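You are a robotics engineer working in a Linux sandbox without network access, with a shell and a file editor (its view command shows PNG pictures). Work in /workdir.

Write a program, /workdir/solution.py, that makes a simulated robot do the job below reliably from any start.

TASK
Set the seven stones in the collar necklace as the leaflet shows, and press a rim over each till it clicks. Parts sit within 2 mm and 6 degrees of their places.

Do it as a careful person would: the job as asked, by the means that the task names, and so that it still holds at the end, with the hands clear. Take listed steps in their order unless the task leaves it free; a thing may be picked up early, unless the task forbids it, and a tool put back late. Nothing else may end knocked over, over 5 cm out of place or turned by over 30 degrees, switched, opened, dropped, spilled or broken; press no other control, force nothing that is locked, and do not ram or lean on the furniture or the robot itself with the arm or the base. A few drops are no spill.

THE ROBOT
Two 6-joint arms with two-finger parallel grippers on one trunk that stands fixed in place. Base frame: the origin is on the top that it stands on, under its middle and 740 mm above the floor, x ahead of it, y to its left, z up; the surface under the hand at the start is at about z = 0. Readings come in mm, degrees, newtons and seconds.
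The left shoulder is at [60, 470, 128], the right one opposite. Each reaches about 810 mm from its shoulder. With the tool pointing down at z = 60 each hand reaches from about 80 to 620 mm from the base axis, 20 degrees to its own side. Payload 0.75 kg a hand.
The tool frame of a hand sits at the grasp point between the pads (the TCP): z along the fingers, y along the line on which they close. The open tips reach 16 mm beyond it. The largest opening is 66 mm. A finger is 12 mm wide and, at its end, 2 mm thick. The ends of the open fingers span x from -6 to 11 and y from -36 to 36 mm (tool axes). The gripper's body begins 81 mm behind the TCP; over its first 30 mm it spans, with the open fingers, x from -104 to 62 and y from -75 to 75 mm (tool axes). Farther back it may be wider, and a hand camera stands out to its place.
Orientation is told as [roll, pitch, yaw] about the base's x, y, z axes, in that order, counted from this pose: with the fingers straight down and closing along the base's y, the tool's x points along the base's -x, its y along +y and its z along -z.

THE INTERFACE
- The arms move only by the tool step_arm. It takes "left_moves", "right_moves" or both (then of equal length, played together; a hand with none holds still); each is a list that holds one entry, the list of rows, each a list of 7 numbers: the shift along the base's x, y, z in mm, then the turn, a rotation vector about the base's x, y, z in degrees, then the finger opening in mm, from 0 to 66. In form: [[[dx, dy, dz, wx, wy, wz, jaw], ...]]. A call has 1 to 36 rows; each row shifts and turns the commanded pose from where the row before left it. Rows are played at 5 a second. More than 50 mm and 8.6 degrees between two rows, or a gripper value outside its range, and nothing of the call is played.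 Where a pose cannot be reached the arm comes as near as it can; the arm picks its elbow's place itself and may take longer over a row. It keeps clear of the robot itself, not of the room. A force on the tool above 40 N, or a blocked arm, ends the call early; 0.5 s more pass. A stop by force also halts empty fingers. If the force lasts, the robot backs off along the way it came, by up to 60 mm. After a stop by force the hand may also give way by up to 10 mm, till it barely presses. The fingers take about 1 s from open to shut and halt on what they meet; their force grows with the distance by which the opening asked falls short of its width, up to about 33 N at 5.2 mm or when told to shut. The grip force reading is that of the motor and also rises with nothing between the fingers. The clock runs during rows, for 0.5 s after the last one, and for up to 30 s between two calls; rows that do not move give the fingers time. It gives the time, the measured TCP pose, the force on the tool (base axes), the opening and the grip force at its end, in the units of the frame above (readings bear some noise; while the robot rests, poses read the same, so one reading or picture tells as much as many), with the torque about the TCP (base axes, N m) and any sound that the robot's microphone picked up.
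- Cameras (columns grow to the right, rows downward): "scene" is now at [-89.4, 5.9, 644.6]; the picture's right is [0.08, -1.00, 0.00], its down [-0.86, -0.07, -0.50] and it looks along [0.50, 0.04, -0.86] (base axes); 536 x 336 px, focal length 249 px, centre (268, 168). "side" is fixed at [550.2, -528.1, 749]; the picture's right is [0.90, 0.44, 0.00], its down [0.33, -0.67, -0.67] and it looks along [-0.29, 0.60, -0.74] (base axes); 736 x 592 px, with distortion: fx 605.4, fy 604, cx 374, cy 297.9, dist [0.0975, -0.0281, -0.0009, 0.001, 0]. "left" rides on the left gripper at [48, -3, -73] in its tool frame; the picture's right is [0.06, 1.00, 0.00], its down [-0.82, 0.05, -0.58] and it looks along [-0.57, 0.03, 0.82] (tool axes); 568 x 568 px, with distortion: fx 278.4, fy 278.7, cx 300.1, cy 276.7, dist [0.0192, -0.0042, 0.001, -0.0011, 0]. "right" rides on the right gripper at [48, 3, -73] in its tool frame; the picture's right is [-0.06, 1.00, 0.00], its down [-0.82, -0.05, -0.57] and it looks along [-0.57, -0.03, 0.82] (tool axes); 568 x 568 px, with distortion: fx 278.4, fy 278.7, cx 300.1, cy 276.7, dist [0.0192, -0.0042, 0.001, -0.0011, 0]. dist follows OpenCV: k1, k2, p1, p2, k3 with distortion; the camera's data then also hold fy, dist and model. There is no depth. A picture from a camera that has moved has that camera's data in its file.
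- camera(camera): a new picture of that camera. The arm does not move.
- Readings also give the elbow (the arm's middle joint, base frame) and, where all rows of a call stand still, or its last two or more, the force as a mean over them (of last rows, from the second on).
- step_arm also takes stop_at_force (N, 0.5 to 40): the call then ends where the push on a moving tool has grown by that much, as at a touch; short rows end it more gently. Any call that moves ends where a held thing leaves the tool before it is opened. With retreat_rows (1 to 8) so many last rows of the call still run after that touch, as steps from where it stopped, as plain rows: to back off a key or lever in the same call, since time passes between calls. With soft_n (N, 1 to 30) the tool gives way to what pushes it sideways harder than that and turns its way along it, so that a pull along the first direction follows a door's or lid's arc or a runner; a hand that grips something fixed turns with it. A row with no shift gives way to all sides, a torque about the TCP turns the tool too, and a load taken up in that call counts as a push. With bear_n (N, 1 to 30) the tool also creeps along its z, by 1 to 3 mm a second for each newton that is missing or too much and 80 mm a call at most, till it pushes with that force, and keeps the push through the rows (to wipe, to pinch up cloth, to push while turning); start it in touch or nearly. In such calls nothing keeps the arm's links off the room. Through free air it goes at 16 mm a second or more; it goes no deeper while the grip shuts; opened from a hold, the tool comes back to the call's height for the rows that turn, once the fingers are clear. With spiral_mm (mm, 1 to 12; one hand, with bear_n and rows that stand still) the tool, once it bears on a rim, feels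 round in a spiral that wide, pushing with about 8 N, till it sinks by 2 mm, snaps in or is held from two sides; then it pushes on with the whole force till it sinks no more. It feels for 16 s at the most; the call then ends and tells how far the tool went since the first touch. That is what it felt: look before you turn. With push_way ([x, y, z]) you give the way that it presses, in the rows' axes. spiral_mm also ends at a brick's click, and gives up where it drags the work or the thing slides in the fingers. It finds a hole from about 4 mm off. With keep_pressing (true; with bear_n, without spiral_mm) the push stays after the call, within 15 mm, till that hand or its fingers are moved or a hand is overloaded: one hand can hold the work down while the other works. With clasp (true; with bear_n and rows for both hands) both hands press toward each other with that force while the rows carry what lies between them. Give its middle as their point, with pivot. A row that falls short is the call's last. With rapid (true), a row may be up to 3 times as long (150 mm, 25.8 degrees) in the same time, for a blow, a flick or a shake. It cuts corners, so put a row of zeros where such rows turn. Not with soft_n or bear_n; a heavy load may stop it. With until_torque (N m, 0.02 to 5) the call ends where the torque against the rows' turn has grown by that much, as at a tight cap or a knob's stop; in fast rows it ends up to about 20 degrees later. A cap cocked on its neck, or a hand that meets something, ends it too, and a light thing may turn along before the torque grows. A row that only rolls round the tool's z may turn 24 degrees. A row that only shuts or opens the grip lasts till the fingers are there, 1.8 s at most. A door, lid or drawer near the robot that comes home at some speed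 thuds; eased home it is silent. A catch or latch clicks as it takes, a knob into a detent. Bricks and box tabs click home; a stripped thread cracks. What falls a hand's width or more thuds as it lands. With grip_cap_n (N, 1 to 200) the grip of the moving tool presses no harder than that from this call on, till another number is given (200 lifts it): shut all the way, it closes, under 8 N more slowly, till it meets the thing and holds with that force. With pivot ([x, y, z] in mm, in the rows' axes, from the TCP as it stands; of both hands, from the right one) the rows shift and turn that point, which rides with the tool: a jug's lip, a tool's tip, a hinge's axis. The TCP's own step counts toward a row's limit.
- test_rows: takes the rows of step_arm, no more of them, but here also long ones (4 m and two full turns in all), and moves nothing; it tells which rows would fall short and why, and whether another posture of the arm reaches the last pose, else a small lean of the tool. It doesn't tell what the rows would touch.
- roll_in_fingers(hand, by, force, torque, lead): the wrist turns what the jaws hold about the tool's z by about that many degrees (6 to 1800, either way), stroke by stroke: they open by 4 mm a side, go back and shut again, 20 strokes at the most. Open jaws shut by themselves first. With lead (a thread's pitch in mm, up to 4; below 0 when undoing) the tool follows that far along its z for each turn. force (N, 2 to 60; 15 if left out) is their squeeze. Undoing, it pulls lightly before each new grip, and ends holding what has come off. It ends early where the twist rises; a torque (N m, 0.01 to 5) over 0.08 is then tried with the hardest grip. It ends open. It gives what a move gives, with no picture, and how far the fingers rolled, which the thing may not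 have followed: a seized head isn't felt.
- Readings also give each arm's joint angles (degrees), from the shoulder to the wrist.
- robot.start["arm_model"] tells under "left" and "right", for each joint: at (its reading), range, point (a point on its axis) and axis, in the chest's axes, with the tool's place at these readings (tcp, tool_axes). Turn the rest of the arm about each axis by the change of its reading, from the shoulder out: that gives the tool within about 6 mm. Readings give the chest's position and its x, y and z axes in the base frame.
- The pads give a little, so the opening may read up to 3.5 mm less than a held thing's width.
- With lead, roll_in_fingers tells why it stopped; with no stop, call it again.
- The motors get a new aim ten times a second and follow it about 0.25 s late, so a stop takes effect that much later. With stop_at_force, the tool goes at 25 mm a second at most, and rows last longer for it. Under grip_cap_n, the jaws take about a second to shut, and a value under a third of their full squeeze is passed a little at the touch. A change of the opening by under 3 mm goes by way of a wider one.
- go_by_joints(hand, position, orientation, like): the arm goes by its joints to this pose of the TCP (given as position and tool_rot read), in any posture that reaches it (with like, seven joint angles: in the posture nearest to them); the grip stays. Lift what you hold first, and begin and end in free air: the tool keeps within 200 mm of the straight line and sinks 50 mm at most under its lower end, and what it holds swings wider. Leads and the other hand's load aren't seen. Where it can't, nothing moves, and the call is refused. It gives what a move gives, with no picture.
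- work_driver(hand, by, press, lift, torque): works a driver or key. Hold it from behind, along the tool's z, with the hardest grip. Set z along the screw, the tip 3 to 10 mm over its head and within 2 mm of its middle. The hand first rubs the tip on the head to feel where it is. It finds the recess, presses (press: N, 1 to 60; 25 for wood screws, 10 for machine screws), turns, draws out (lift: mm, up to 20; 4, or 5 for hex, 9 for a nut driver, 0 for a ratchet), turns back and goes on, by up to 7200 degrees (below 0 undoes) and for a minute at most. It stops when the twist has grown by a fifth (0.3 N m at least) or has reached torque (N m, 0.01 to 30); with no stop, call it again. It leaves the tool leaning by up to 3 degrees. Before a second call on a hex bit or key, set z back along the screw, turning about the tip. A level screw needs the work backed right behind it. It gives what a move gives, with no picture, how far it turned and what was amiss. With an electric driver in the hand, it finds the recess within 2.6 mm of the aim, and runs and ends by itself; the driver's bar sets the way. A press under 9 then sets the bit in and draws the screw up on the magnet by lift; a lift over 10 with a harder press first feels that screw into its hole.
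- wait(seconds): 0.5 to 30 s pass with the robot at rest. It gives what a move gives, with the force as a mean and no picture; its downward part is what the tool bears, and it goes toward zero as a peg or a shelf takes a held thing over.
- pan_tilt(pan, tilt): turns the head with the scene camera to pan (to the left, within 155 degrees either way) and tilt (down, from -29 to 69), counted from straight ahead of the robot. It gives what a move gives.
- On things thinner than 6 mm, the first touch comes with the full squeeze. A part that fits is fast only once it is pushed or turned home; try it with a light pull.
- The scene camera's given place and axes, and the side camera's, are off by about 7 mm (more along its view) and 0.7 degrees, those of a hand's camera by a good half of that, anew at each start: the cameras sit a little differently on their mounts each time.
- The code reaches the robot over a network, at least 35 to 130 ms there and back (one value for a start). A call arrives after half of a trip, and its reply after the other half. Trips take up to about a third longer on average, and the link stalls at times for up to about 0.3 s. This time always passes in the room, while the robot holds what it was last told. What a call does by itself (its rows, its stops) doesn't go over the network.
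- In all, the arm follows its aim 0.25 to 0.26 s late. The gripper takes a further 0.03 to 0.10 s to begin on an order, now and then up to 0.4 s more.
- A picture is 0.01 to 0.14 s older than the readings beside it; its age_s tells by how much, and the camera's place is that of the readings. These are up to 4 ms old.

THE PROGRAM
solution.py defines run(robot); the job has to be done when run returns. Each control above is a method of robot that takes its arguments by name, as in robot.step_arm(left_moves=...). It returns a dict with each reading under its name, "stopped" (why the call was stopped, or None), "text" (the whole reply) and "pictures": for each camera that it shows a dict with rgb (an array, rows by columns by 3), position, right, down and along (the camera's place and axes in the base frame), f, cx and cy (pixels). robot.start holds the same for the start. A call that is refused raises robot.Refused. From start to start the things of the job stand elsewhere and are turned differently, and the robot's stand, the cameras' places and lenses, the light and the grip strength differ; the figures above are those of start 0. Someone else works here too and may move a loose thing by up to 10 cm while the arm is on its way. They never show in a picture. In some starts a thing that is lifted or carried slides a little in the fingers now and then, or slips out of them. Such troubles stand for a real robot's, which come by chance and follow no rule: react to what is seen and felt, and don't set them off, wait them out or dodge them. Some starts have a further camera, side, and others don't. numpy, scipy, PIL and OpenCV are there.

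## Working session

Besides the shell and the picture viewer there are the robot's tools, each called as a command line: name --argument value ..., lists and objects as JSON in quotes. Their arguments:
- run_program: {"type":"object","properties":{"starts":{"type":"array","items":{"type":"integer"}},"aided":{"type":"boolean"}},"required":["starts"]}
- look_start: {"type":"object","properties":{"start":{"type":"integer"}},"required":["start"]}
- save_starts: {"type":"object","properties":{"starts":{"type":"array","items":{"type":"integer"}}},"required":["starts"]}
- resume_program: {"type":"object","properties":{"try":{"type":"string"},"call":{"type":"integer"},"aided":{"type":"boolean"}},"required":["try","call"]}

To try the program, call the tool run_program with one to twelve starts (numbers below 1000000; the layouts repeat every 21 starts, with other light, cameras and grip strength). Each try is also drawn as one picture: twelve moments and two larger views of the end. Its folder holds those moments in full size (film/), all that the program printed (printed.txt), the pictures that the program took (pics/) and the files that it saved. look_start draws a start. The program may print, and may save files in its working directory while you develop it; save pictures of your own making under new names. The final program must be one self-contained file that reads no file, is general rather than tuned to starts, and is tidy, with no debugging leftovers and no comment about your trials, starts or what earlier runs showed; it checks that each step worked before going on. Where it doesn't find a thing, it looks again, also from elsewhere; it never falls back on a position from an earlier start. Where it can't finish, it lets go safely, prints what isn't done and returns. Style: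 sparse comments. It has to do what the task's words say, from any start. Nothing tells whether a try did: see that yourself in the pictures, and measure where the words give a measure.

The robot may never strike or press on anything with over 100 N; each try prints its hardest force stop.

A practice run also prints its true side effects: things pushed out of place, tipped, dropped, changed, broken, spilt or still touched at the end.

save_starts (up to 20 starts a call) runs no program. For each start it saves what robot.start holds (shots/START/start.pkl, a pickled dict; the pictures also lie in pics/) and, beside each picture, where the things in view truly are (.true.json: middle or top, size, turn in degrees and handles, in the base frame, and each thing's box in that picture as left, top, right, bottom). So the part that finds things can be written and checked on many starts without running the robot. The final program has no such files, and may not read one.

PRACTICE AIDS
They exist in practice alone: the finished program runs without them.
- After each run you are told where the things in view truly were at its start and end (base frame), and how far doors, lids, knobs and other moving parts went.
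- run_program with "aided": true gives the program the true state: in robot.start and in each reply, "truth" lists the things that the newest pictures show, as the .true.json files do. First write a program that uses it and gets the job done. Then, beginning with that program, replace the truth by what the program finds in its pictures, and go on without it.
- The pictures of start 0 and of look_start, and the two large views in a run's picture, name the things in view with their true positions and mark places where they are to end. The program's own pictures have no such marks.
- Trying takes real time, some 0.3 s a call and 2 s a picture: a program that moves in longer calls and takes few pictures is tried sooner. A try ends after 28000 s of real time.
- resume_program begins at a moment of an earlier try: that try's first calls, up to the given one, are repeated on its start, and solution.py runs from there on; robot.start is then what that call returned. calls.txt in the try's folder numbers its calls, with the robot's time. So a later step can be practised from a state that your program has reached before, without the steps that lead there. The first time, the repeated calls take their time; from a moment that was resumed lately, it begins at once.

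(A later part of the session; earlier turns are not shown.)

```bash
cd /workdir; cat solution.py | sed -n 1,620p
```

```text
"""Sets the seven stones of the collar necklace and presses a rim over each.

Every hand picture is matched to a model of the work board. That tells where the
fingertips truly are, and the soft arms are steered by it. Lengths are in mm, in
the work frame: base axes turned with the board, origin on the table under the block.
"""
import copy
import re
from collections import Counter

import cv2
import numpy as np
from scipy.linalg import block_diag
from scipy.ndimage import gaussian_filter1d
from scipy.spatial.transform import Rotation

DEG = np.pi / 180
UP = np.array([0., 0., 1.])
DOWN = np.diag([-1., 1., -1.])

# Boxes: x from, x to, y from, y to, top.
BOARD = (-105, 185, -300, 300, 8)
MAT = (-101, 181, -296, 296, 8)
BLOCK = (-95, 95, -107.5, 107.5, 32.5)
RAILS = [(x - 6.25, x + 6.25, *ys, 16.2) for x in (-35, 55) for ys in ((120.3, 291.7), (-291.7, -120.3))]
LEAFLET_FOOT = 205

COLLAR_MIDDLE = np.array([12., 0.])
CUP_ANGLES = np.array([66.5, 46.5, 25, 0, -25, -46.5, -66.5]) * DEG
CUPS = COLLAR_MIDDLE + 86 * np.c_[-np.cos(CUP_ANGLES), np.sin(CUP_ANGLES)]
PLATE, RIM_SEAT, CUP_FLOOR, CUP_WALL = 36.9, 37.3, 37.8, 40.36
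RIM_LIP = 4.1

STONES = ['lapis', 'moonstone', 'carnelian', 'turquoise', 'carnelian', 'moonstone', 'lapis']
RIMS = ['small rim', 'small rim', 'medium rim', 'large rim', 'medium rim', 'small rim', 'small rim']
LEAFLET_ORDER = [(i, kinds[i]) for kinds in (STONES, RIMS) for i in (3, 2, 4, 1, 5, 0, 6)]
RADIUS = {'turquoise': 15, 'carnelian': 12.5, 'moonstone': 10, 'lapis': 10,
          'large rim': 18, 'medium rim': 15.5, 'small rim': 13}
HEIGHT = {'turquoise': 12, 'carnelian': 12, 'moonstone': 11, 'lapis': 11,
          'large rim': 8, 'medium rim': 8, 'small rim': 8}

CARRY = 66
REACH = 555
LEVEL = 3 * DEG
TAKE_PITCH, LEAVE_PITCH = 57 * DEG, -77 * DEG
LOOKOUTS = [(-70, 200, 0), (-70, 60, 0), (40, 160, -150), (-70, 270, -160), (60, 330, -80), (-10, 300, 50)]
STIFFNESS = np.array([460, 233, 460, 500, 500, 500]) * 1e3


def turn(v):
    return cv2.Rodrigues(np.asarray(v, float))[0]


def turn_of(R):
    return Rotation.from_matrix(R).as_rotvec()


def norm(v):
    return np.linalg.norm(v, axis=-1)


def soft(x):
    return 1 / (1 + np.exp(-np.clip(x, -30, 30)))


def is_rim(kind):
    return kind in RIMS


def inside(box, p, margin=0):
    x, y = p[..., 0], p[..., 1]
    return (x > box[0] - margin) & (x < box[1] + margin) & (y > box[2] - margin) & (y < box[3] + margin)


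def ground(p):
    """Height of the surface under the places p."""
    z = np.zeros(np.shape(p)[:-1])
    for box in (BOARD, *RAILS, BLOCK):
        z = np.where(inside(box, p), box[4], z)
    return z


def profile(kind):
    """Radius and height along the side of a part."""
    r, h = RADIUS[kind], HEIGHT[kind]
    if is_rim(kind):
        return np.array([[r - .4, 0], [r - .8, h - 1.5], [r - .9, h]])
    a = np.linspace(0, np.pi / 2, 10)
    return np.r_[[[r - .5, 0]], np.c_[(r + .1) * np.cos(a) ** 2, 4 + (h - 5) * np.sin(a)]]


class View:
    """A picture with its camera."""

    def __init__(self, picture):
        self.rgb = picture['rgb'].astype(np.float32)
        self.f = np.array([picture['f'], picture.get('fy', picture['f'])])
        self.centre = np.array([picture['cx'], picture['cy']])
        self.dist = np.array(picture.get('dist', np.zeros(5)), float)
        self.p = np.array(picture['position'], float)
        self.R = Rotation.from_matrix(np.c_[picture['right'], picture['down'], picture['along']]).as_matrix()
        self.free = np.ones(self.rgb.shape[:2], np.uint8)

    def placed(self, p, R):
        view = copy.copy(self)
        view.p, view.R = p, R
        return view

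    def distort(self, u):
        x, y = u[..., 0], u[..., 1]
        k1, k2, p1, p2, k3 = self.dist
        r = np.minimum(x * x + y * y, 3)
        g = 1 + r * (k1 + r * (k2 + r * k3))
        return np.stack([x * g + 2 * p1 * x * y + p2 * (r + 2 * x * x),
                         y * g + 2 * p2 * x * y + p1 * (r + 2 * y * y)], -1)

    def project(self, X):
        X = (X - self.p) @ self.R
        u = np.clip(X[..., :2] / np.maximum(X[..., 2:], 1e-3), -8, 8)
        return self.distort(u) * self.f + self.centre

    def sees(self, uv, border=5):
        rows, columns = self.free.shape
        u, v = np.round(uv[..., 0]).astype(int), np.round(uv[..., 1]).astype(int)
        within = (u >= border) & (u < columns - border) & (v >= border) & (v < rows - border)
        return within & (self.free[np.clip(v, 0, rows - 1), np.clip(u, 0, columns - 1)] > 0)

    def without(self, solids):
        """The same view with the pixels of these convex point sets ruled out."""
        view = copy.copy(self)
        view.free = self.free.copy()
        for X in solids:
            if ((X - self.p) @ self.R[:, 2]).min() > 5:
                hull = cv2.convexHull(np.round(self.project(X)).astype(np.int32))
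                cv2.fillConvexPoly(view.free, hull, 0)
                cv2.polylines(view.free, [hull], True, 0, 5)
        return view


def sample(image, uv):
    flat = uv.reshape(-1, 2).astype(np.float32)
    grid = np.pad(flat, ((0, -len(flat) % 256), (0, 0))).reshape(-1, 256, 2)
    values = cv2.remap(image, grid, None, cv2.INTER_LINEAR, borderMode=cv2.BORDER_REPLICATE)
    return values.reshape(-1, *image.shape[2:])[:len(flat)].reshape(uv.shape[:-1] + image.shape[2:])


# An edge set is (points, tangents, outward directions, looks).

def join(edge_sets):
    return tuple(np.concatenate(column) for column in zip(*edge_sets))


def subset(edges, keep):
    return tuple(column[keep] for column in edges)


def line_edges(a, b, outward, count, look):
    a, b = np.array(a, float), np.array(b, float)
    along = (np.arange(count)[:, None] + .5) / count
    return (a + along * (b - a), np.tile((b - a) / norm(b - a), (count, 1)),
            np.tile(outward, (count, 1)), np.full(count, look))


def box_edges(box, eye, rounding=0., sign=1):
    """Where a box meets the green mat, seen from the eye."""
    sets = []
    for axis in (0, 1):
        lo, hi = box[2 - 2 * axis] + 2 + rounding, box[3 - 2 * axis] - 2 - rounding
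        for side, level in zip((-1, 1), box[2 * axis:2 * axis + 2]):
            ahead = side * (eye[axis] - level)
            z = MAT[4] if ahead > 0 else box[4]
            slant = np.arctan2(abs(ahead), eye[2] - z)
            a, outward = np.zeros(3), np.zeros(3)
            a[axis] = level - side * rounding * (1 - np.cos(slant))
            a[2] = z + np.sign(ahead) * rounding * (1 - np.sin(slant))
            b = a.copy()
            a[1 - axis], b[1 - axis], outward[axis] = lo, hi, side * sign
            sets.append(line_edges(a, b, outward, max(3, int((hi - lo) / 4.5)), 'mat'))
    return join(sets)


def compass(count):
    a = np.arange(count) * 2 * np.pi / count
    return np.c_[np.cos(a), np.sin(a), 0 * a]


def round_edges(side, eye, look, count, hole=False):
    """The outline of a round thing with this side profile about the z axis, or of a hole in it."""
    out = compass(count)
    to_eye = eye - out * side[0, 0] - UP * side[:, 1].mean()
    extent = side[:, 0] - ((out * to_eye).sum(1) / to_eye[:, 2])[:, None] * side[:, 1]
    corner = side[extent.argmin(1) if hole else extent.argmax(1)]
    return out * corner[:, :1] + UP * corner[:, 1:], np.cross(UP, out), -out if hole else out, np.full(count, look)


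def finger_edges(opening):
    """The outline of both fingertips, in tool axes from the middle between them."""
    sets = []
    for side in (1, -1):
        for a, b, outward, count in (((-12.9, 2.1, -22), (-5.3, 0, -1), (-1, -1, 0), 14),
                                     ((-4.2, -.1, 0), (4.2, -.1, 0), (0, -1, 0), 8),
                                     ((5.3, 2.82, -2), (9.3, 11.45, -22), (1, 0, 0), 14)):
            a, b = ((np.add(p, (0, opening / 2, 0))) * (1, side, 1) for p in (a, b))
            sets.append(line_edges(a, b, np.multiply(outward, (1, side, 1)), count, 'finger'))
    return join(sets)


def finger_solids(opening):
    corners = np.array([(-4.9, -.1, 0), (4.9, -.1, 0), (4.9, 2, 0), (-28, 6.5, -64), (-28, 30, -64),
                        (17, 6.5, -60), (18, 28, -60)]) + (0, opening / 2, 0)
    return [corners, corners * (1, -1, 1)]


def gripper_points(opening):
    """Points on the open fingers, the gripper's body, its cameras and the wrist."""
    fingers = [(x, side * (opening / 2 + y), -h) for h in (0, 3, 7, 12, 18, 26, 36, 55) for side in (1, -1)
               for x in (-5 - .36 * h, 0, 5 + .2 * h) for y in (0, 2 + .43 * h)]
    body = [(x, y, -95) for x in (-35, 25) for y in (-78, -45, 0, 45, 78)]
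    cameras = [(x, y, -h) for x, h in ((-70, 120), (-108, 108), (-120, 133), (62, 95)) for y in (-24, 24)]
    return np.r_[fingers, body, cameras, compass(12) * 65 - UP * 214]


def chroma(c):
    """Red and blue against green, as logarithms."""
    c = np.log(c + 6)
    return c[..., 0] - c[..., 1], c[..., 2] - c[..., 1]


def glare(c):
    return soft((c.min(-1) - 180) / 10)


def likeness(kind, c):
    red, blue = chroma(c)
    if kind == 'carnelian':
        return soft((red - .62) / .08)
    if kind == 'lapis':
        return soft((blue - .3) / .08) * soft((.05 - red) / .05)
    if kind == 'turquoise':
        return soft((-red - .5) / .06) * soft((blue + .2) / .04)
    if kind == 'moonstone':
        return soft((.135 - abs(red)) / .03) * soft((blue + .2) / .035) * soft((c.min(-1) - 78) / 12)
    return np.maximum(soft((-blue - .47) / .04), glare(c))


def tint(kind, c):
    """A measure of colour that is higher on this kind of stone than on what lies round it."""
    red, blue = chroma(c)
    return {'carnelian': red, 'lapis': blue, 'turquoise': blue / 2 - red,
            'moonstone': blue / 2 + np.log(c[..., 2] + 6) / 2}[kind]


def edge_likeness(look, deep, a, b):
    """How well the colours deep inside, just inside (a) and outside (b) suit an edge with this look."""
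    (red_a, blue_a), (red_b, blue_b) = chroma(a), chroma(b)
    if look == 'mat':
        return soft((-red_b - .06) / .03) * soft((red_a - .08) / .03)
    if look == 'gold':
        return np.maximum(soft((blue_b - blue_a - .12) / .05), glare(a) * soft(((a - b).sum(-1) - 60) / 15))
    if look == 'floor':
        return soft((red_b - red_a - .024) / .016) * soft((-blue_b - .5) / .1 + 4 * glare(a))
    if look == 'finger':
        return soft((b.max(-1) - a.max(-1) - 15) / 5) * soft((110 - a.max(-1)) / 10)
    inner = np.maximum(tint(look, deep), tint(look, a))
    return soft((inner - tint(look, b) - .15) / .05) * soft((.75 - likeness(look, b)) / .1)


def edge_candidates(view, uv, normal, looks, span):
    """The best few edges along each normal: their offsets in pixels and their merit."""
    t = np.arange(-span - 4, span + 4.01, .5)
    across = np.c_[-normal[:, 1], normal[:, 0]][:, None]
    at = uv[:, None] + normal[:, None] * t[:, None]
    colours = sum(sample(view.rgb, at + s * across) for s in (-1.2, 0, 1.2)) / 3
    step = 2 * norm(gaussian_filter1d(colours, 1.4, axis=1, order=1))[:, 8:-8]
    colours = gaussian_filter1d(colours, 1., axis=1)
    deep, a, b = colours[:, :-16], colours[:, 4:-12], colours[:, 12:-4]
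    contrast = step / (norm(a + b) / 2 + 25)
    peak = np.zeros(step.shape, bool)
    peak[:, 1:-1] = (step[:, 1:-1] > step[:, :-2]) & (step[:, 1:-1] >= step[:, 2:])
    peak &= (contrast > .015) & view.sees(at[:, 8:-8], 2)
    merit = np.zeros(step.shape)
    for look in set(looks):
        these = peak & (looks == look)[:, None]
        merit[these] = edge_likeness(look, deep[these], a[these], b[these])
    merit *= contrast / (contrast + .03)
    shift = np.zeros(step.shape)
    bend = np.maximum(2 * step[:, 1:-1] - step[:, 2:] - step[:, :-2], 1e-6)
    shift[:, 1:-1] = np.clip(.25 * (step[:, 2:] - step[:, :-2]) / bend, -.5, .5)
    best = np.argsort(-merit, axis=1)[:, :4]
    return np.take_along_axis(t[8:-8] + shift, best, 1), np.take_along_axis(merit, best, 1)


class Match:
    """Fits edges to a picture. Each unknown moves the points along one of the modes (points, 3, unknowns)."""

    def __init__(self, view, edges, spread, modes=np.eye(3)):
        self.modes = np.broadcast_to(modes, (len(edges[0]), 3, len(spread)))
        self.shift = np.zeros(len(spread))
        self.knowledge = np.zeros_like(spread)
        self.weights = np.zeros(0)
        self.hits = self.share = 0
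        prior = np.linalg.inv(spread)
        for stage in range(3):
            uv, normal, J, looks = self.linearise(view, edges)
            if len(uv) < 8:
                self.hits = self.share = 0
                return
            blur = np.sqrt(np.percentile(((J @ spread) * J).sum(1), 80))
            span = (int(np.clip(3 * blur + 3, 4, 60)), int(np.clip(blur, 4, 12)), 3)[stage]
            self.offsets, self.merit = edge_candidates(view, uv, normal, looks, span)
            self.offsets += (J @ self.shift)[:, None]
            if stage == 0:
                tries = np.random.default_rng(0).normal(size=(800, len(spread))) @ np.linalg.cholesky(spread).T
                tries[0] = 0
                width = max(1.2, blur * (.3 if len(spread) > 3 else .15))
                tries = tries[np.argsort(-self.score(tries, J, prior, width))[:4]]
                widths = np.geomspace(width, max(1., blur / 12), 10)
            else:
                tries = [self.shift]
                widths = np.r_[np.geomspace(span / 3, .7, 6), .7, .7]
            tries = np.array([self.settle(d, J, prior, widths) for d in tries])
            self.shift = tries[self.score(tries, J, prior, widths[-1]).argmax()]
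        self.knowledge = J.T @ (J * self.weights[:, None])
        self.hits = int((self.weights > .4).sum())
        self.share = self.hits / len(uv)

    def linearise(self, view, edges):
        X = edges[0] + self.modes @ self.shift
        uv = view.project(X)
        X, uv, modes, tangent, outward, looks = subset((X, uv, self.modes, *edges[1:]), view.sees(uv))
        slopes = np.stack([view.project(X + e * .01) - uv for e in np.eye(3)], -1) * 100
        along = np.einsum('nij,nj->ni', slopes, tangent)
        normal = np.c_[along[:, 1], -along[:, 0]] / (norm(along)[:, None] + 1e-9)
        J = np.einsum('ni,nij->nj', normal, slopes)
        sign = np.sign((J * outward).sum(1))[:, None]
        return uv, normal * sign, np.einsum('ni,nik->nk', J * sign, modes), looks

    def nearness(self, expected, width):
        return self.merit * np.exp(-.5 * ((self.offsets - expected[..., None]) / width) ** 2)

    def score(self, tries, J, prior, width):
        fit = np.log1p(5 * self.nearness(tries @ J.T, width).sum(-1)).sum(-1)
        return fit - .5 * ((tries @ prior) * tries).sum(1)

    def settle(self, d, J, prior, widths):
        for width in widths:
            w = self.nearness(J @ d, width)
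            w /= w.sum(1, keepdims=True) + .15
            self.weights = w.sum(1)
            d = np.linalg.solve(J.T @ (J * self.weights[:, None]) + prior * 2 * width ** 2,
                                J.T @ (w * self.offsets).sum(1))
        return d


def turning_modes(X, centre, axes):
    return np.stack([np.cross(axis, X - centre) for axis in axes], -1)


def locate_board(view):
    """Place and yaw of the board in the base frame, from its green mat; with the share of it that was seen."""
    cell = 4.
    xs, ys = np.arange(-100, 800, cell), np.arange(-650, 650, cell)
    uv = view.project(np.stack([*np.meshgrid(xs, ys, indexing='ij'), np.full((len(xs), len(ys)), MAT[4])], -1))
    colours = sample(view.rgb, uv)
    red, blue = chroma(colours)
    green = soft((-red - .06) / .04) * soft((-blue + .02) / .04)
    evidence = ((1.3 * green - .3 * soft((colours.max(-1) - 80) / 10) * (1 - green)) * view.sees(uv, 1))
    span = np.arange(-360, 360.1, cell)
    grid = np.stack(np.meshgrid(span, span, indexing='ij'), -1)
    padded = np.pad(evidence, len(span) // 2).astype(np.float32)
    best = (-np.inf, None, None)
    for yaw in np.arange(-30, 30.1, 1.5) * DEG:
        p = grid @ turn(UP * yaw)[:2, :2]
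        pattern = np.where(inside(MAT, p), 1., np.where(inside(MAT, p, 40), -1., 0.))
        pattern[inside(BLOCK, p)] = -1
        scores = cv2.matchTemplate(padded, pattern.astype(np.float32), cv2.TM_CCORR) / (pattern > 0).sum()
        i, j = np.unravel_index(scores.argmax(), scores.shape)
        if scores[i, j] > best[0]:
            best = (scores[i, j], np.array([xs[i], ys[j], 0.]), yaw)
    return best


class Part:
    """A stone or a rim, given by the middle of its underside and its axes. It may lie upside down."""

    def __init__(self, kind, foot, axes=np.eye(3), inverted=False):
        self.kind, self.foot, self.axes, self.inverted = kind, np.array(foot, float), axes, inverted
        self.radius = RADIUS[kind]
        self.tilt = np.arccos(min(1, axes[2, 2]))
        self.trust = 1.

    def frame(self):
        if self.inverted:
            return self.foot + self.axes[:, 2] * profile(self.kind)[-1, 1], self.axes * (1, -1, -1)
        return self.foot, self.axes

    def placed(self, X):
        p, R = self.frame()
        return X @ R.T + p

    def solid(self):
        side = profile(self.kind)
        return self.placed((compass(16)[:, None] * side[:, :1] + UP * side[:, 1:]).reshape(-1, 3))

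    def edges(self, eye):
        p, R = self.frame()
        eye, h = (eye - p) @ R, HEIGHT[self.kind]
        if is_rim(self.kind):
            side = profile(self.kind)
            outline = round_edges(side, eye, 'gold', 48)
            edges = join([subset(outline, outline[0][:, 2] < h / 2), round_edges(side[1:], eye, 'gold', 48),
                          round_edges(np.array([[self.radius - RIM_LIP, h]]), eye, 'gold', 48, True)])
        else:
            edges = round_edges(profile(self.kind), eye, self.kind, 64)
        return self.placed(edges[0]), edges[1] @ R.T, edges[2] @ R.T, edges[3]

    def colour_fit(self, view):
        """How well the picture's colours on its top suit its kind."""
        r, h = self.radius, HEIGHT[self.kind]
        rings = [(r - 2.5, h)] if is_rim(self.kind) else [(r * .25, h - 1.5), (r * .55, h - 3)]
        uv = view.project(self.placed(np.concatenate([compass(24) * radius + UP * z for radius, z in rings])))
        uv = uv[view.sees(uv)]
        return likeness(self.kind, sample(view.rgb, uv)).mean() if len(uv) > 10 else 0

    def fitted(self, view, spread):
        """The part shifted level to where the picture shows it, and the share of its outline that was seen."""
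        match = Match(view, self.edges(view.p), np.eye(2) * spread ** 2, np.eye(3)[:, :2])
        seen = Part(self.kind, self.foot + (*match.shift, 0), self.axes, self.inverted)
        return seen, match.share * (match.hits >= 14)


class Bench:
    """What is known of the board: where the block has slid to, what the cups hold, and the loose parts."""

    def __init__(self):
        self.block = np.zeros(3)
        self.block_spread = np.zeros((3, 3))
        self.filled = [0] * len(CUPS)
        self.loose, self.misses, self.upset = [], [], set()
        self.pole, self.shoulders = np.zeros(3), []
        self.let_go_at = np.zeros(3)
        self.touch_block()

    def to_do(self):
        return [(i, kind) for i, kind in LEAFLET_ORDER if self.filled[i] <= is_rim(kind)]

    def known(self, kind):
        return [part for part in self.loose if part.kind == kind]

    def missed(self, part):
        """How often a grasp has failed at this part's place."""
        return sum(norm((part.foot - place)[:2]) < 8 for place in self.misses)

    def lacks(self, kind):
        trusted = [part for part in self.known(kind) if self.missed(part) < 2]
        return len(trusted) < sum(wanted == kind for _, wanted in self.to_do())

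    def touch_block(self, by=1):
        self.block_spread = self.block_spread + np.diag([by, by, by * .5 * DEG]) ** 2

    def block_pose(self):
        return np.r_[self.block[:2], 0], turn(UP * self.block[2])

    def seat(self, i, kind):
        p, R = self.block_pose()
        return R @ np.r_[CUPS[i], RIM_SEAT if is_rim(kind) else CUP_FLOOR] + p

    def height(self, places):
        """Height of what lies under these places."""
        p, R = self.block_pose()
        xy = places[..., :2]
        on_block = (xy - p[:2]) @ R[:2, :2]
        z = np.clip(4 * (xy[..., 0] - LEAFLET_FOOT), 0, 250)
        for box in (BOARD, *RAILS):
            z = np.where(inside(box, xy), box[4], z)
        z = np.where(inside(BLOCK, on_block), BLOCK[4], z)
        z = np.where((abs(norm(on_block - COLLAR_MIDDLE) - 86) < 7) & (on_block[..., 0] < 0), PLATE, z)
        for cup, stone, filled in zip(CUPS, STONES, self.filled):
            out = norm(on_block - cup) - RADIUS[stone]
            z = np.where(out < 2.7, RIM_SEAT + 8 if filled == 2 else PLATE, z)
            z = np.where(out < 1.2, np.maximum(z, CUP_WALL), z)
            z = np.where(out < .4, CUP_FLOOR + (np.clip(4 - out, 0, 11) if filled else 0), z)
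        rounds = [(part.foot, part.radius, part.foot[2] + HEIGHT[part.kind]) for part in self.loose]
        for middle, radius, top in rounds + [(self.pole, 48, 70), (self.pole, 30, 600)]:
            z = np.where(norm(xy - middle[:2]) < radius, top, z)
        return z

    def resting(self, kind, place):
        """The part as it would lie at this place: flat, or leaning on an edge."""
        radii = np.linspace(.98 if is_rim(kind) else .05, 1, 10) * (RADIUS[kind] - 1.8)
        under = (compass(40)[:, None] * radii[:, None]).reshape(-1, 3)
        slopes = (np.linspace(0, .7, 29)[:, None, None] * compass(16)).reshape(-1, 3)
        heights = self.height(under + place)
        heights[heights > ground(place) + 20] = ground(place)
        lifts = (heights - slopes @ under.T).max(1)
        best = np.argmin(lifts + .5 * norm(slopes))
        slope = norm(slopes[best])
        lean = np.cross(slopes[best], UP) * np.arctan(slope) / (slope + 1e-9)
        return Part(kind, [*place[:2], lifts[best]], turn(lean))

    def room(self, tips, R, opening):
        """How far (up to 5 mm) the gripper could shift sideways from this pose without touching anything."""
        margins = np.arange(6)
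        probes = (gripper_points(opening) @ R.T + tips)[:, None, None] + margins[:, None, None] * compass(8)
        touched = (self.height(probes) > probes[..., 2] - .3).any((0, 2))
        return margins[touched].min(initial=6) - 1

    def collar_edges(self, eye):
        sets = [box_edges(BLOCK, eye, 3.5)]
        for cup, stone, rim, filled in zip(CUPS, STONES, RIMS, self.filled):
            r, foot = RADIUS[stone], np.r_[cup, 0]
            side = [[r + 2.72, PLATE], [r + 1.14, CUP_WALL]]
            if filled == 2:
                side = np.r_[side, profile(rim) + (0, RIM_SEAT)]
            flange = round_edges(np.array(side), eye - foot, 'gold', 40)
            radial = np.r_[cup - COLLAR_MIDDLE, 0] / 86
            rounds = [subset(flange, abs(flange[2] @ radial) > 10.2 / (r + 3))]
            if filled == 0:
                wall = np.array([[r + .27, CUP_FLOOR], [r + .4, CUP_WALL - .3]])
                X, tangent, inward, looks = round_edges(wall, eye - foot, 'floor', 40, True)
                rounds.append((X, tangent, -inward, looks))
            sets += [(X + foot, *rest) for X, *rest in rounds]
        return join(sets)

    def landmarks(self, eye):
        """The edges of board and block, and how they move with the camera (6 modes) and the block (3)."""
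        on_mat = join([box_edges(MAT, eye, sign=-1)] + [box_edges(rail, eye) for rail in RAILS])
        X = on_mat[0]
        hidden = np.zeros(len(X), bool)
        for z in (19, 25, BLOCK[4]):
            hidden |= inside(BLOCK, X + (eye - X) * ((z - X[:, 2]) / (eye[2] - X[:, 2]))[:, None], 1)
        p, R = self.block_pose()
        X, tangent, outward, looks = self.collar_edges((eye - p) @ R)
        edges = join([(X @ R.T + p, tangent @ R.T, outward @ R.T, looks), subset(on_mat, ~hidden)])
        modes = np.zeros((len(edges[0]), 3, 9))
        modes[:, :, :3] = np.eye(3)
        modes[:, :, 3:6] = turning_modes(edges[0], eye, np.eye(3))
        modes[:len(X), :2, 6:8] = np.eye(2)
        modes[:len(X), :, 8:] = turning_modes(edges[0][:len(X)], p, [UP])
        return edges, modes

    def measure(self, view, kind, place, spread):
        """Fits a part of this kind that lies near the place. Gives it with the quality of the fit."""
        for doubt in (spread, 1.):
            part, share = self.resting(kind, place).fitted(view, doubt)
            place = part.foot
        buried = (ground(part.solid()) > part.solid()[:, 2] + 3).mean()
        return part, share * min(1, 2 * part.colour_fit(view)) * (buried < .3)

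    def either_way_up(self, part, view, other_view):
        """The part upright or upside down, whichever two views agree on better."""
        upended = Part(part.kind, part.foot, part.axes, True)
        if not is_rim(part.kind):
            upended = Part(part.kind, [*part.foot[:2], self.height(part.foot)], inverted=True)
        choices = []
        for guess in (part, upended):
            (seen, share), (again, other_share) = guess.fitted(view, 2.), guess.fitted(other_view, 3.)
            choices.append((share + other_share - min(norm(seen.foot - again.foot), 6) / 5 + guess.tilt, seen))
        return max(choices, key=lambda choice: choice[0])[1]

    def shows_stone(self, view, i, tolerance):
        stone = Part(STONES[i], self.seat(i, STONES[i]))
        seen, share = stone.fitted(view, 1.)
        return share > .35 and seen.colour_fit(view) > .1 and norm(seen.foot - stone.foot) < tolerance

    def spots(self, view):
        """Places whose colours look like some kind of part."""
        cell = 2.
        xs, ys = np.arange(-300, LEAFLET_FOOT - 5, cell), view.p[1] + np.arange(-360, 360, cell)
        grid = np.stack([*np.meshgrid(xs, ys, indexing='ij'), np.zeros((len(xs), len(ys)))], -1)
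        radii = norm(np.stack(np.mgrid[-15:16, -15:16], -1)) * cell
        sight_lines = [grid + (view.p - grid) * z / view.p[2] for z in (0, 35, 70)]
        clear = np.all([norm(grid - shoulder) > 115 for shoulder in self.shoulders]
                       + [norm((p - self.pole)[..., :2]) > 60 for p in sight_lines], 0)
        likes = {kind: (likeness(kind, view.rgb) * view.free).astype(np.float32) for kind in RADIUS}
        for level in (0, MAT[4], RAILS[0][4], BLOCK[4]):
            points = grid + UP * (level + 6)
            uv = view.project(points)
            usable = view.sees(uv) & (norm(points - view.p) < 1.9 * (view.p[2] - level))
            near_level = cv2.dilate(np.uint8(ground(grid) == level), np.ones((5, 5))) > 0
            for kind, r in RADIUS.items():
                body = (radii < r - .5) & (radii > (r - 4.5 if is_rim(kind) else -1))
                around = (abs(radii - r - 6) < 2.5) | (radii < (r - 7 if is_rim(kind) else 0))
                kernel = np.float32(body / body.sum() - around / around.sum())
                score = cv2.filter2D(sample(likes[kind], uv) * usable, -1, kernel)
                peaks = (score > .25) & (score == cv2.dilate(score, np.ones((9, 9)))) & near_level & clear
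                for i, j in np.argwhere(peaks):
                    yield kind, grid[i, j]

    def near_cup(self, place):
        return any(norm((self.seat(i, kind) - place)[:2]) < 20 for i, kind in enumerate(STONES))

    def note(self, part):
        if all(norm((part.foot - other.foot)[:2]) > part.radius + other.radius - 5 for other in self.loose):
            self.loose.append(part)

    def survey(self, view):
        """Notes the loose parts that the picture shows, away from the cups, whose glints pass for parts."""
        parts, self.loose = self.loose, []
        for kind, place in self.spots(view):
            part, quality = self.measure(view, kind, place, 3.)
            if quality > .48 and not self.near_cup(part.foot):
                part.trust = quality * view.sees(view.project(part.solid())).mean() / norm(part.foot - view.p)
                parts.append(part)
        for part in sorted(parts, key=lambda part: -part.trust):
            self.note(part)

    def survey_collar(self, view, other_view, kind):
        """Notes the likeliest place of a part that has fallen on the collar."""
        def merit(part, quality):
            return quality - norm((part.foot - self.let_go_at)[:2]) / 40 - self.missed(part) / 2

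        cups = [i for i, wanted in self.to_do() if wanted == kind]
        for i in sorted(cups, key=lambda i: norm(self.seat(i, kind) - self.let_go_at)):
            if not is_rim(kind) and self.shows_stone(view, i, 2) and self.shows_stone(other_view, i, 2):
                if not self.either_way_up(Part(kind, self.seat(i, kind)), view, other_view).inverted:
                    self.filled[i] = 1
                    return
        taken = [self.seat(i, kind) for i, filled in enumerate(self.filled) if filled > is_rim(kind)]
        places = [self.seat(i, kind) for i in cups] + [place for like, place in self.spots(view) if like == kind]
```

```bash
cd /workdir; cat solution.py | sed -n 620,1020p
```

```text
        places = [self.seat(i, kind) for i in cups] + [place for like, place in self.spots(view) if like == kind]
        fits = [self.measure(view, kind, place, 3.) for place in places]
        fits = [(part, quality) for part, quality in fits if quality > .35 and self.near_cup(part.foot)
                and all(norm((part.foot - seat)[:2]) > 8 for seat in taken)]
        if fits:
            self.note(max(fits, key=lambda fit: merit(*fit))[0])


class Trouble(Exception):
    """A step did not work."""


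class Chain:
    """An arm's kinematics as its motors tell them, in the base frame."""
    JOINTS = [0, 1, 3, 4, 5, 6]

    def __init__(self, start, name):
        model = start['arm_model'][name]
        chest, axes = np.array(start['chest position']), np.array(start['chest axes'])
        self.rest = np.array(model['at'])[self.JOINTS] * DEG
        self.points = np.array(model['point'])[self.JOINTS] @ axes + chest
        self.axes = np.array(model['axis'])[self.JOINTS] @ axes
        self.axes /= norm(self.axes)[:, None]
        self.tcp = np.array(model['tcp']) @ axes + chest
        self.tool = Rotation.from_matrix((np.array(model['tool_axes']) @ axes).T).as_matrix()

    def pose(self, q):
        """Position, orientation and Jacobian of the tool."""
        R, t, axes, points = np.eye(3), np.zeros(3), np.zeros((6, 3)), np.zeros((6, 3))
        for i, (axis, point, angle) in enumerate(zip(self.axes, self.points, q - self.rest)):
            axes[i], points[i] = R @ axis, R @ point + t
            step = turn(axis * angle)
            t, R = R @ (point - step @ point) + t, R @ step
        p = R @ self.tcp + t
        return p, R @ self.tool, np.r_[np.cross(axes, p - points).T, axes.T]


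def solve(pose, p, R, q):
    """Joint angles near q at which the function pose gives p and R, or None."""
    for _ in range(40):
        now_p, now_R, J = pose(q)
        step = np.linalg.lstsq(J, np.r_[p - now_p, turn_of(R @ now_R.T)], rcond=None)[0]
        q = q + step * min(1, .25 / (abs(step).max() + 1e-12))
        if abs(step).max() < 2e-5:
            return q
    return None


def upright(yaw, pitch=0.):
    return turn(UP * yaw) @ DOWN @ turn([0, pitch, 0])


class Friction:
    """Learns by how much each motor's aim has to lead its joint."""
    # Unknowns: dead bands, sag of the joints, sag of the shoulder by reach, offset of the commanded pose.
    BANDS = np.array([.11, 1.12, .37, .08, .17, .09]) * DEG
    TYPICAL = np.r_[BANDS, np.array([0, -1.57, -.27, 0, -.06, 0, 1.31, -2.45]) * DEG, 0, 0, -8, 0, 0, 0]
    DOUBT = np.r_[.07 * BANDS + .02 * DEG, np.array([.06, .25, .12, .04, .1, .08, .2, .35]) * DEG,
                  2, 2, 4, DEG, DEG, .2 * DEG]
    SCATTER = np.array([.03, .1, .04, .09, .09, .11]) * DEG
    COMMAND, COMMAND_SHIFT = slice(14, 20), slice(14, 17)

    def __init__(self, chain, q):
        self.chain = chain
        self.values, self.spread = self.TYPICAL.copy(), np.diag(self.DOUBT ** 2)
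        self.update(self.terms(q, 0), -self.lead(q), np.diag(self.BANDS / 2 + .1 * DEG) ** 2)

    def terms(self, q, way):
        _, R, J = self.chain.pose(q)
        sag, inverse = np.zeros((6, 2)), np.linalg.inv(J)
        sag[1] = J[2, 1:3] / 300
        return np.c_[np.eye(6) * way, np.eye(6), sag, inverse[:, :3], inverse[:, 3:] @ R]

    def lead(self, q, way=0):
        return self.terms(q, way) @ self.values

    def update(self, terms, misses, noise):
        link = self.spread @ terms.T
        surprise = misses @ np.linalg.solve(terms @ link + noise, misses)
        gain = link @ np.linalg.inv((terms @ link + noise) * max(1, surprise / 20))
        self.values += gain @ misses
        self.spread -= gain @ link.T

    def learn(self, start, goal, way, q):
        self.spread[self.COMMAND_SHIFT, self.COMMAND_SHIFT] += np.eye(3) * .15 ** 2
        moved = (abs(way) > .9) | (abs(q - start) > .08 * DEG)
        terms = self.terms(goal, way)[moved]
        jitter = .55 * terms[:, self.COMMAND_SHIFT]
        self.update(terms, (goal - q)[moved], np.diag(self.SCATTER[moved] ** 2) + jitter @ jitter.T)

    def command_reset(self):
        self.values[self.COMMAND] = self.TYPICAL[self.COMMAND]
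        self.spread[self.COMMAND] = self.spread[:, self.COMMAND] = 0
        self.spread[self.COMMAND, self.COMMAND] = np.diag(2 * self.DOUBT[self.COMMAND]) ** 2


class Hand:
    """One arm. It learns from its camera where its fingertips truly are."""
    TIPS = np.array([4.2, 0, 14.3])
    # Unknowns: joint offsets, sag, local joint errors, tip shift and turn, board shift and turn.
    LOCAL = slice(12, 18)
    DOUBT = np.r_[np.full(6, 1.5 * DEG), np.full(6, .8 * DEG), np.full(6, .1 * DEG),
                  [4, 4, 4], np.full(3, .5 * DEG), [10, 10, 3], .2 * DEG, .2 * DEG, 1.5 * DEG]

    def __init__(self, robot, name, origin, yaw):
        self.robot, self.name, self.side = robot, name, 1 if name == 'left' else -1
        self.origin, self.axes = origin, turn(UP * yaw)
        self.yaws = np.arange(-165, 91, 15) * DEG * self.side
        self.chain = Chain(robot.start, name)
        p, R = self.tool_reading(robot.start)
        view = View(robot.start['pictures'][name])
        self.lens, self.lens_axes = R.T @ (view.p - p), R.T @ view.R
        self.lens_from_tips = self.lens - self.TIPS
        self.gain = np.ones(3, np.float32)
        self.q = solve(self.chain.pose, p, R, self.chain.rest)
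        self.aim = self.q.copy()
        self.friction = Friction(self.chain, self.q)
        self.lesson = None
        self.opening = self.jaw = robot.start[name + '_opening']
        self.errors = np.zeros(len(self.DOUBT))
        self.spread = np.diag(self.DOUBT ** 2)
        self.reading, self.reading_bias = p, np.zeros(3)
        self.held, self.clicked = None, False

    def tool_reading(self, reply):
        R = Rotation.from_euler('xyz', reply[self.name + '_tool_rot'], degrees=True).as_matrix() @ DOWN
        return np.array(reply[self.name + '_position'], float), R

    def pose(self, q, errors=None):
        """Where the fingertips truly are at these motor angles, with the Jacobian."""
        e = self.errors if errors is None else errors
        lever = self.chain.pose(q)[2][2] / 500
        p, R, J = self.chain.pose(q + e[:6] + e[6:12] * lever + e[self.LOCAL])
        reach = R @ (self.TIPS + e[18:21])
        to_work = turn(e[27:]) @ self.axes.T
        J = np.r_[to_work @ (J[:3] + np.cross(J[3:].T, reach).T), to_work @ J[3:]]
        return to_work @ (p + reach - self.origin) + e[24:27], to_work @ R @ turn(e[21:24]), J

    @property
    def tips(self):
        return self.pose(self.q)[0]

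    @property
    def tool(self):
        return self.pose(self.q)[1]

    @property
    def yaw(self):
        across, middle = self.tool[:, 1], -45 * DEG * self.side
        return (np.arctan2(-across[0], across[1]) - middle + np.pi) % (2 * np.pi) - np.pi + middle

    @property
    def anchored(self):
        """Whether it holds a rim that has clicked home, and so has to stay where it is."""
        return self.held is not None and self.clicked

    def distance(self, place):
        """How far out from the shoulder a place lies."""
        return norm((self.axes @ place + self.origin - self.chain.points[0])[:2])

    def load(self):
        """The held part, where it is now."""
        p, R, _ = self.pose(self.q)
        return Part(self.held.kind, R @ self.held.foot + p, R @ self.held.axes, self.held.inverted)

    def hold(self, part):
        p, R, _ = self.pose(self.q)
        self.held = Part(part.kind, R.T @ (part.foot - p) * (1, 0, 1), R.T @ part.axes, part.inverted)
        self.clicked = False

    def moved_to(self, q):
        kept = np.exp(-norm(q - self.q) / (12 * DEG))
        self.errors[self.LOCAL] *= kept
        self.spread[self.LOCAL] *= kept
        self.spread[:, self.LOCAL] *= kept
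        self.spread[self.LOCAL, self.LOCAL] += np.diag(self.DOUBT[self.LOCAL] ** 2 * (1.1 - kept ** 2))
        self.q = q

    def learn(self):
        if self.lesson:
            self.friction.learn(*self.lesson, self.q)
        self.lesson = None

    def listen(self, reply):
        for sound in re.findall(r'\b(snap|pop)\b', reply['text']):
            self.clicked = sound == 'snap'
        return reply

    def play(self, aims, jaws=None):
        """Sends the motors through these joint aims, one a row."""
        self.learn()
        rows = []
        p, R, _ = self.chain.pose(self.aim)
        for i, aim in enumerate(aims):
            next_p, next_R, _ = self.chain.pose(aim)
            shift, twist = next_p - p, turn_of(next_R @ R.T) / DEG
            pieces = int(max(norm(shift) / 48, norm(twist) / 8.4)) + 1
            self.jaw = self.jaw if jaws is None else float(np.clip(jaws[i], 0, 66))
            rows += [[*(shift / pieces).tolist(), *(twist / pieces).tolist(), self.jaw]] * pieces
            p, R = next_p, next_R
        self.aim = aims[-1]
        for first in range(0, len(rows), 36):
            reply = self.listen(self.robot.step_arm(**{self.name + '_moves': [rows[first:first + 36]]}))
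            self.opening = reply[self.name + '_opening']
            self.reading, R = self.tool_reading(reply)
            self.moved_to(solve(self.chain.pose, self.reading - self.reading_bias, R, self.q))
            stopped = reply['stopped'] or 'commanded pose is now' in reply['text']
            if stopped:
                self.aim = self.q.copy()
                self.friction.command_reset()
                break
        if self.held and (self.opening < 2 * self.held.radius - 5 or 'left the tool' in reply['text']):
            kind, self.held = self.held.kind, self.held if self.clicked else None
            raise Trouble(f'the {kind} slipped out of the fingers')
        if stopped:
            raise Trouble(f'the {self.name} arm was stopped: {reply["stopped"]}')

    def follow(self, path, jaw=None, learn=True):
        """Leads each joint along the path by its friction, then lets it rest in the middle of its dead band."""
        if self.anchored:
            return
        self.learn()
        start, way, aims = self.q, np.zeros(6), []
        for q, step in zip(path, np.diff([start, *path], axis=0)):
            way = np.clip(way + step / (.02 * DEG), -1, 1)
            aims.append(q + self.friction.lead(q, way))
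        aims += [aims[-1]] * 3 + [path[-1] + self.friction.lead(path[-1])]
        self.play(aims, None if jaw is None else [jaw] * len(aims))
        self.lesson = (start, path[-1], way) if learn else None

    def go(self, *legs, jaw=None, pitch=0.):
        """Moves along straight legs, each given as its end place and yaw. The first one takes on the pitch."""
        path, q = [], self.q
        p0, yaw0 = self.tips, self.yaw
        lean = turn_of(upright(yaw0, pitch).T @ self.tool)
        for p1, yaw1 in legs:
            length, angle = norm(p1 - p0), max(abs(yaw1 - yaw0), 1.5 * norm(lean))
            count = int(max(length / 24, angle / (5.2 * DEG), np.sqrt(length) / 1.5)) + 1
            for s in (1 - np.cos(np.arange(1, count + 1) / count * np.pi)) / 2:
                R = upright(yaw0 + s * (yaw1 - yaw0), pitch) @ turn(lean * (1 - s))
                q = solve(self.pose, p0 + s * (p1 - p0), R, q)
                if q is None:
                    raise Trouble(f'the {self.name} hand cannot reach {np.round(p1)}')
                path.append(q)
            p0, yaw0, lean = p1, yaw1, np.zeros(3)
        self.follow(path, jaw)

    def travel(self, place, yaw, jaw=None):
        """Goes up, across and down to a place."""
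        tips, legs = self.tips, []
        if tips[2] < CARRY - 3:
            legs.append((np.r_[tips[:2], CARRY], self.yaw))
        legs.append((np.r_[place[:2], max(place[2], CARRY)], yaw))
        if place[2] < CARRY:
            legs.append((place, yaw))
        self.go(*legs, jaw=jaw)

    def nudge(self, place, learn=True):
        """A short, exact move by shoulder and wrist alone, which leans the hand a little."""
        p, _, J = self.pose(self.q)
        step = np.zeros(6)
        step[[1, 3, 4]] = np.linalg.solve(J[:3, [1, 3, 4]], place - p)
        step[abs(step) < .03 * DEG] = 0
        count = int(norm(place - p) / 2) + 1
        self.follow([self.q + step * (i + 1) / count for i in range(count)], learn=learn)

    def settle(self, place, across, height, along=UP):
        """Brings the fingertips within these tolerances of a line through a place, and of its height."""
        for slack in np.linspace(1, 3, 10):
            miss = place - self.tips
            aside, level = miss - along * miss[2], abs(miss[2]) < height * slack
            if self.anchored or level and norm(aside) < across * slack:
                return
            if norm(aside) > 3 or norm(self.tool[:2, 2]) > 1.6 * DEG:
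                self.go((place, self.yaw))
            else:
                self.nudge(self.tips + aside if level else place)
        raise Trouble(f'the {self.name} hand does not settle')

    def slant(self, place, yaw, pitch, tolerance):
        """Brings the pitched hand down to a place."""
        self.go((place + UP * 8, yaw), pitch=pitch)
        for slack in np.linspace(1, 2.5, 5):
            self.go((place, yaw), pitch=pitch)
            if norm(place - self.tips) < tolerance * slack:
                return
        raise Trouble(f'the {self.name} hand does not settle')

    def glide(self):
        """The fingertips' way for each mm of height when the shoulder moves alone."""
        way = self.pose(self.q)[2][:3, 1]
        return way / way[2]

    def lower(self, height):
        """Sets the held part down at this height by the shoulder alone, which keeps to its line."""
        for _ in range(3):
            self.nudge(self.tips + self.glide() * (height - .8 - self.load().foot[2]), learn=False)
            if self.load().foot[2] < height + (4 if is_rim(self.held.kind) else 1.5):
                return

    def press(self, force):
        """Pushes straight down with about this force, then eases off."""
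        levers = -self.pose(self.q)[2][2]
        lead = self.friction.lead(self.q, np.sign(levers) * (abs(levers) > 100))
        aim = self.q + lead + levers * force / STIFFNESS
        self.play([(self.aim + aim) / 2] + [aim] * 3)
        self.play([self.q + self.friction.lead(self.q)] * 2)

    def grip(self, *jaws):
        self.play([self.aim] * len(jaws), jaws)

    def shut_on(self, part):
        width = 2 * part.radius
        self.grip(width + 6, width + 2, width - 2, width - 6, 0, 0, 0)
        if abs(self.opening - width + 1.4) > 1.6:
            raise Trouble(f'the fingers did not close on a {part.kind}')

    def release(self):
        width, self.held = self.opening, None
        self.grip(width - .5, width + 2.5, width + 5.5, width + 8, width + 8)

    def camera_pose(self, errors=None):
        p, R, _ = self.pose(self.q, errors)
        return p + R @ self.lens_from_tips, R @ self.lens_axes

    def picture(self):
        """A new picture, placed where the camera is believed to be, with the fingers ruled out."""
        view = View(self.listen(self.robot.camera(camera=self.name))['pictures'][self.name])
        view.rgb *= self.gain
        R = view.R @ self.lens_axes.T
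        p = view.p - R @ self.lens
        self.reading_bias += np.clip(.5 * (self.reading - p - self.reading_bias), -.5, .5)
        self.moved_to(solve(self.chain.pose, p, R, self.q))
        p, R, _ = self.pose(self.q)
        return view.placed(*self.camera_pose()).without(s @ R.T + p for s in finger_solids(self.opening))

    def locate(self, view, bench):
        """Corrects the believed poses of hand and block by a picture. Tells whether it matched."""
        p, R = self.camera_pose()
        slopes = []
        for change in np.diag(self.DOUBT * 1e-3):
            next_p, next_R = self.camera_pose(self.errors + change)
            slopes.append(np.r_[p - next_p, turn_of(R @ next_R.T)] / change.max())
        link = self.spread @ np.array(slopes)
        spread = np.array(slopes).T @ link
        gain = link @ np.linalg.inv(spread)
        if self.held:
            view = view.without([self.load().solid()])
        errors, block = self.errors.copy(), bench.block
        for width in (2., .1):
            view = view.placed(*self.camera_pose(errors))
            edges, modes = bench.landmarks(view.p)
            doubt = block_diag(spread * width + np.diag(np.repeat([.3, .1 * DEG], 3)) ** 2, bench.block_spread)
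            match = Match(view, edges, doubt, modes)
            if match.hits < 25 or match.share < .22:
                bench.block = block
                return False
            errors += gain @ match.shift[:6]
            bench.block = bench.block + match.shift[6:]
            if norm(match.shift[:3]) < 3 and norm(match.shift[3:6]) < DEG:
                break
        after = np.linalg.inv(np.linalg.inv(block_diag(spread, bench.block_spread)) + match.knowledge / 2)
        self.errors, bench.block_spread = errors, after[6:, 6:]
        self.spread = self.spread - gain @ (spread - after[:6, :6]) @ gain.T
        return True

    def balance_colours(self, view):
        x, y = np.meshgrid(np.linspace(-90, 170, 40), np.linspace(-285, 285, 80))
        p = np.stack([x, y, np.full(x.shape, MAT[4])], -1)
        uv = view.project(p[(ground(p) == MAT[4]) & ~inside(BLOCK, p, 25)])
        red, blue = chroma(sample(view.rgb, uv[view.sees(uv)]))
        if len(red) > 50:
            self.gain *= np.exp([-.26 - np.median(red), 0, -.24 - np.median(blue)]).astype(np.float32)

    def find_fingers(self):
        """Measures where the camera sits on the gripper, from the fingertips at two openings."""
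        found = []
        for jaw in (48, 22):
            self.grip(*[jaw] * 5)
            view, fits = self.picture(), []
            view.free[:] = 1
            edges = finger_edges(np.clip(jaw, self.opening - .2, self.opening + .2))
            for depth in (0, -8, 8, -16, 16):
                lens = self.lens_from_tips + depth * self.lens_axes[:, 2]
                for spread in (4., 1.5, .7):
                    match = Match(view.placed(lens, self.lens_axes), edges, np.eye(3) * spread ** 2)
                    lens = lens - match.shift
                fits.append((match.share, lens))
            share, lens = max(fits, key=lambda fit: fit[0])
            if share < .75:
                return False
            found.append(lens)
        if norm(found[0] - found[1]) > 2:
            return False
        lens = .75 * found[0] + .25 * found[1]
        self.errors[18:21] -= lens - self.lens_from_tips
        self.lens_from_tips = lens
        return True


class Job:
```

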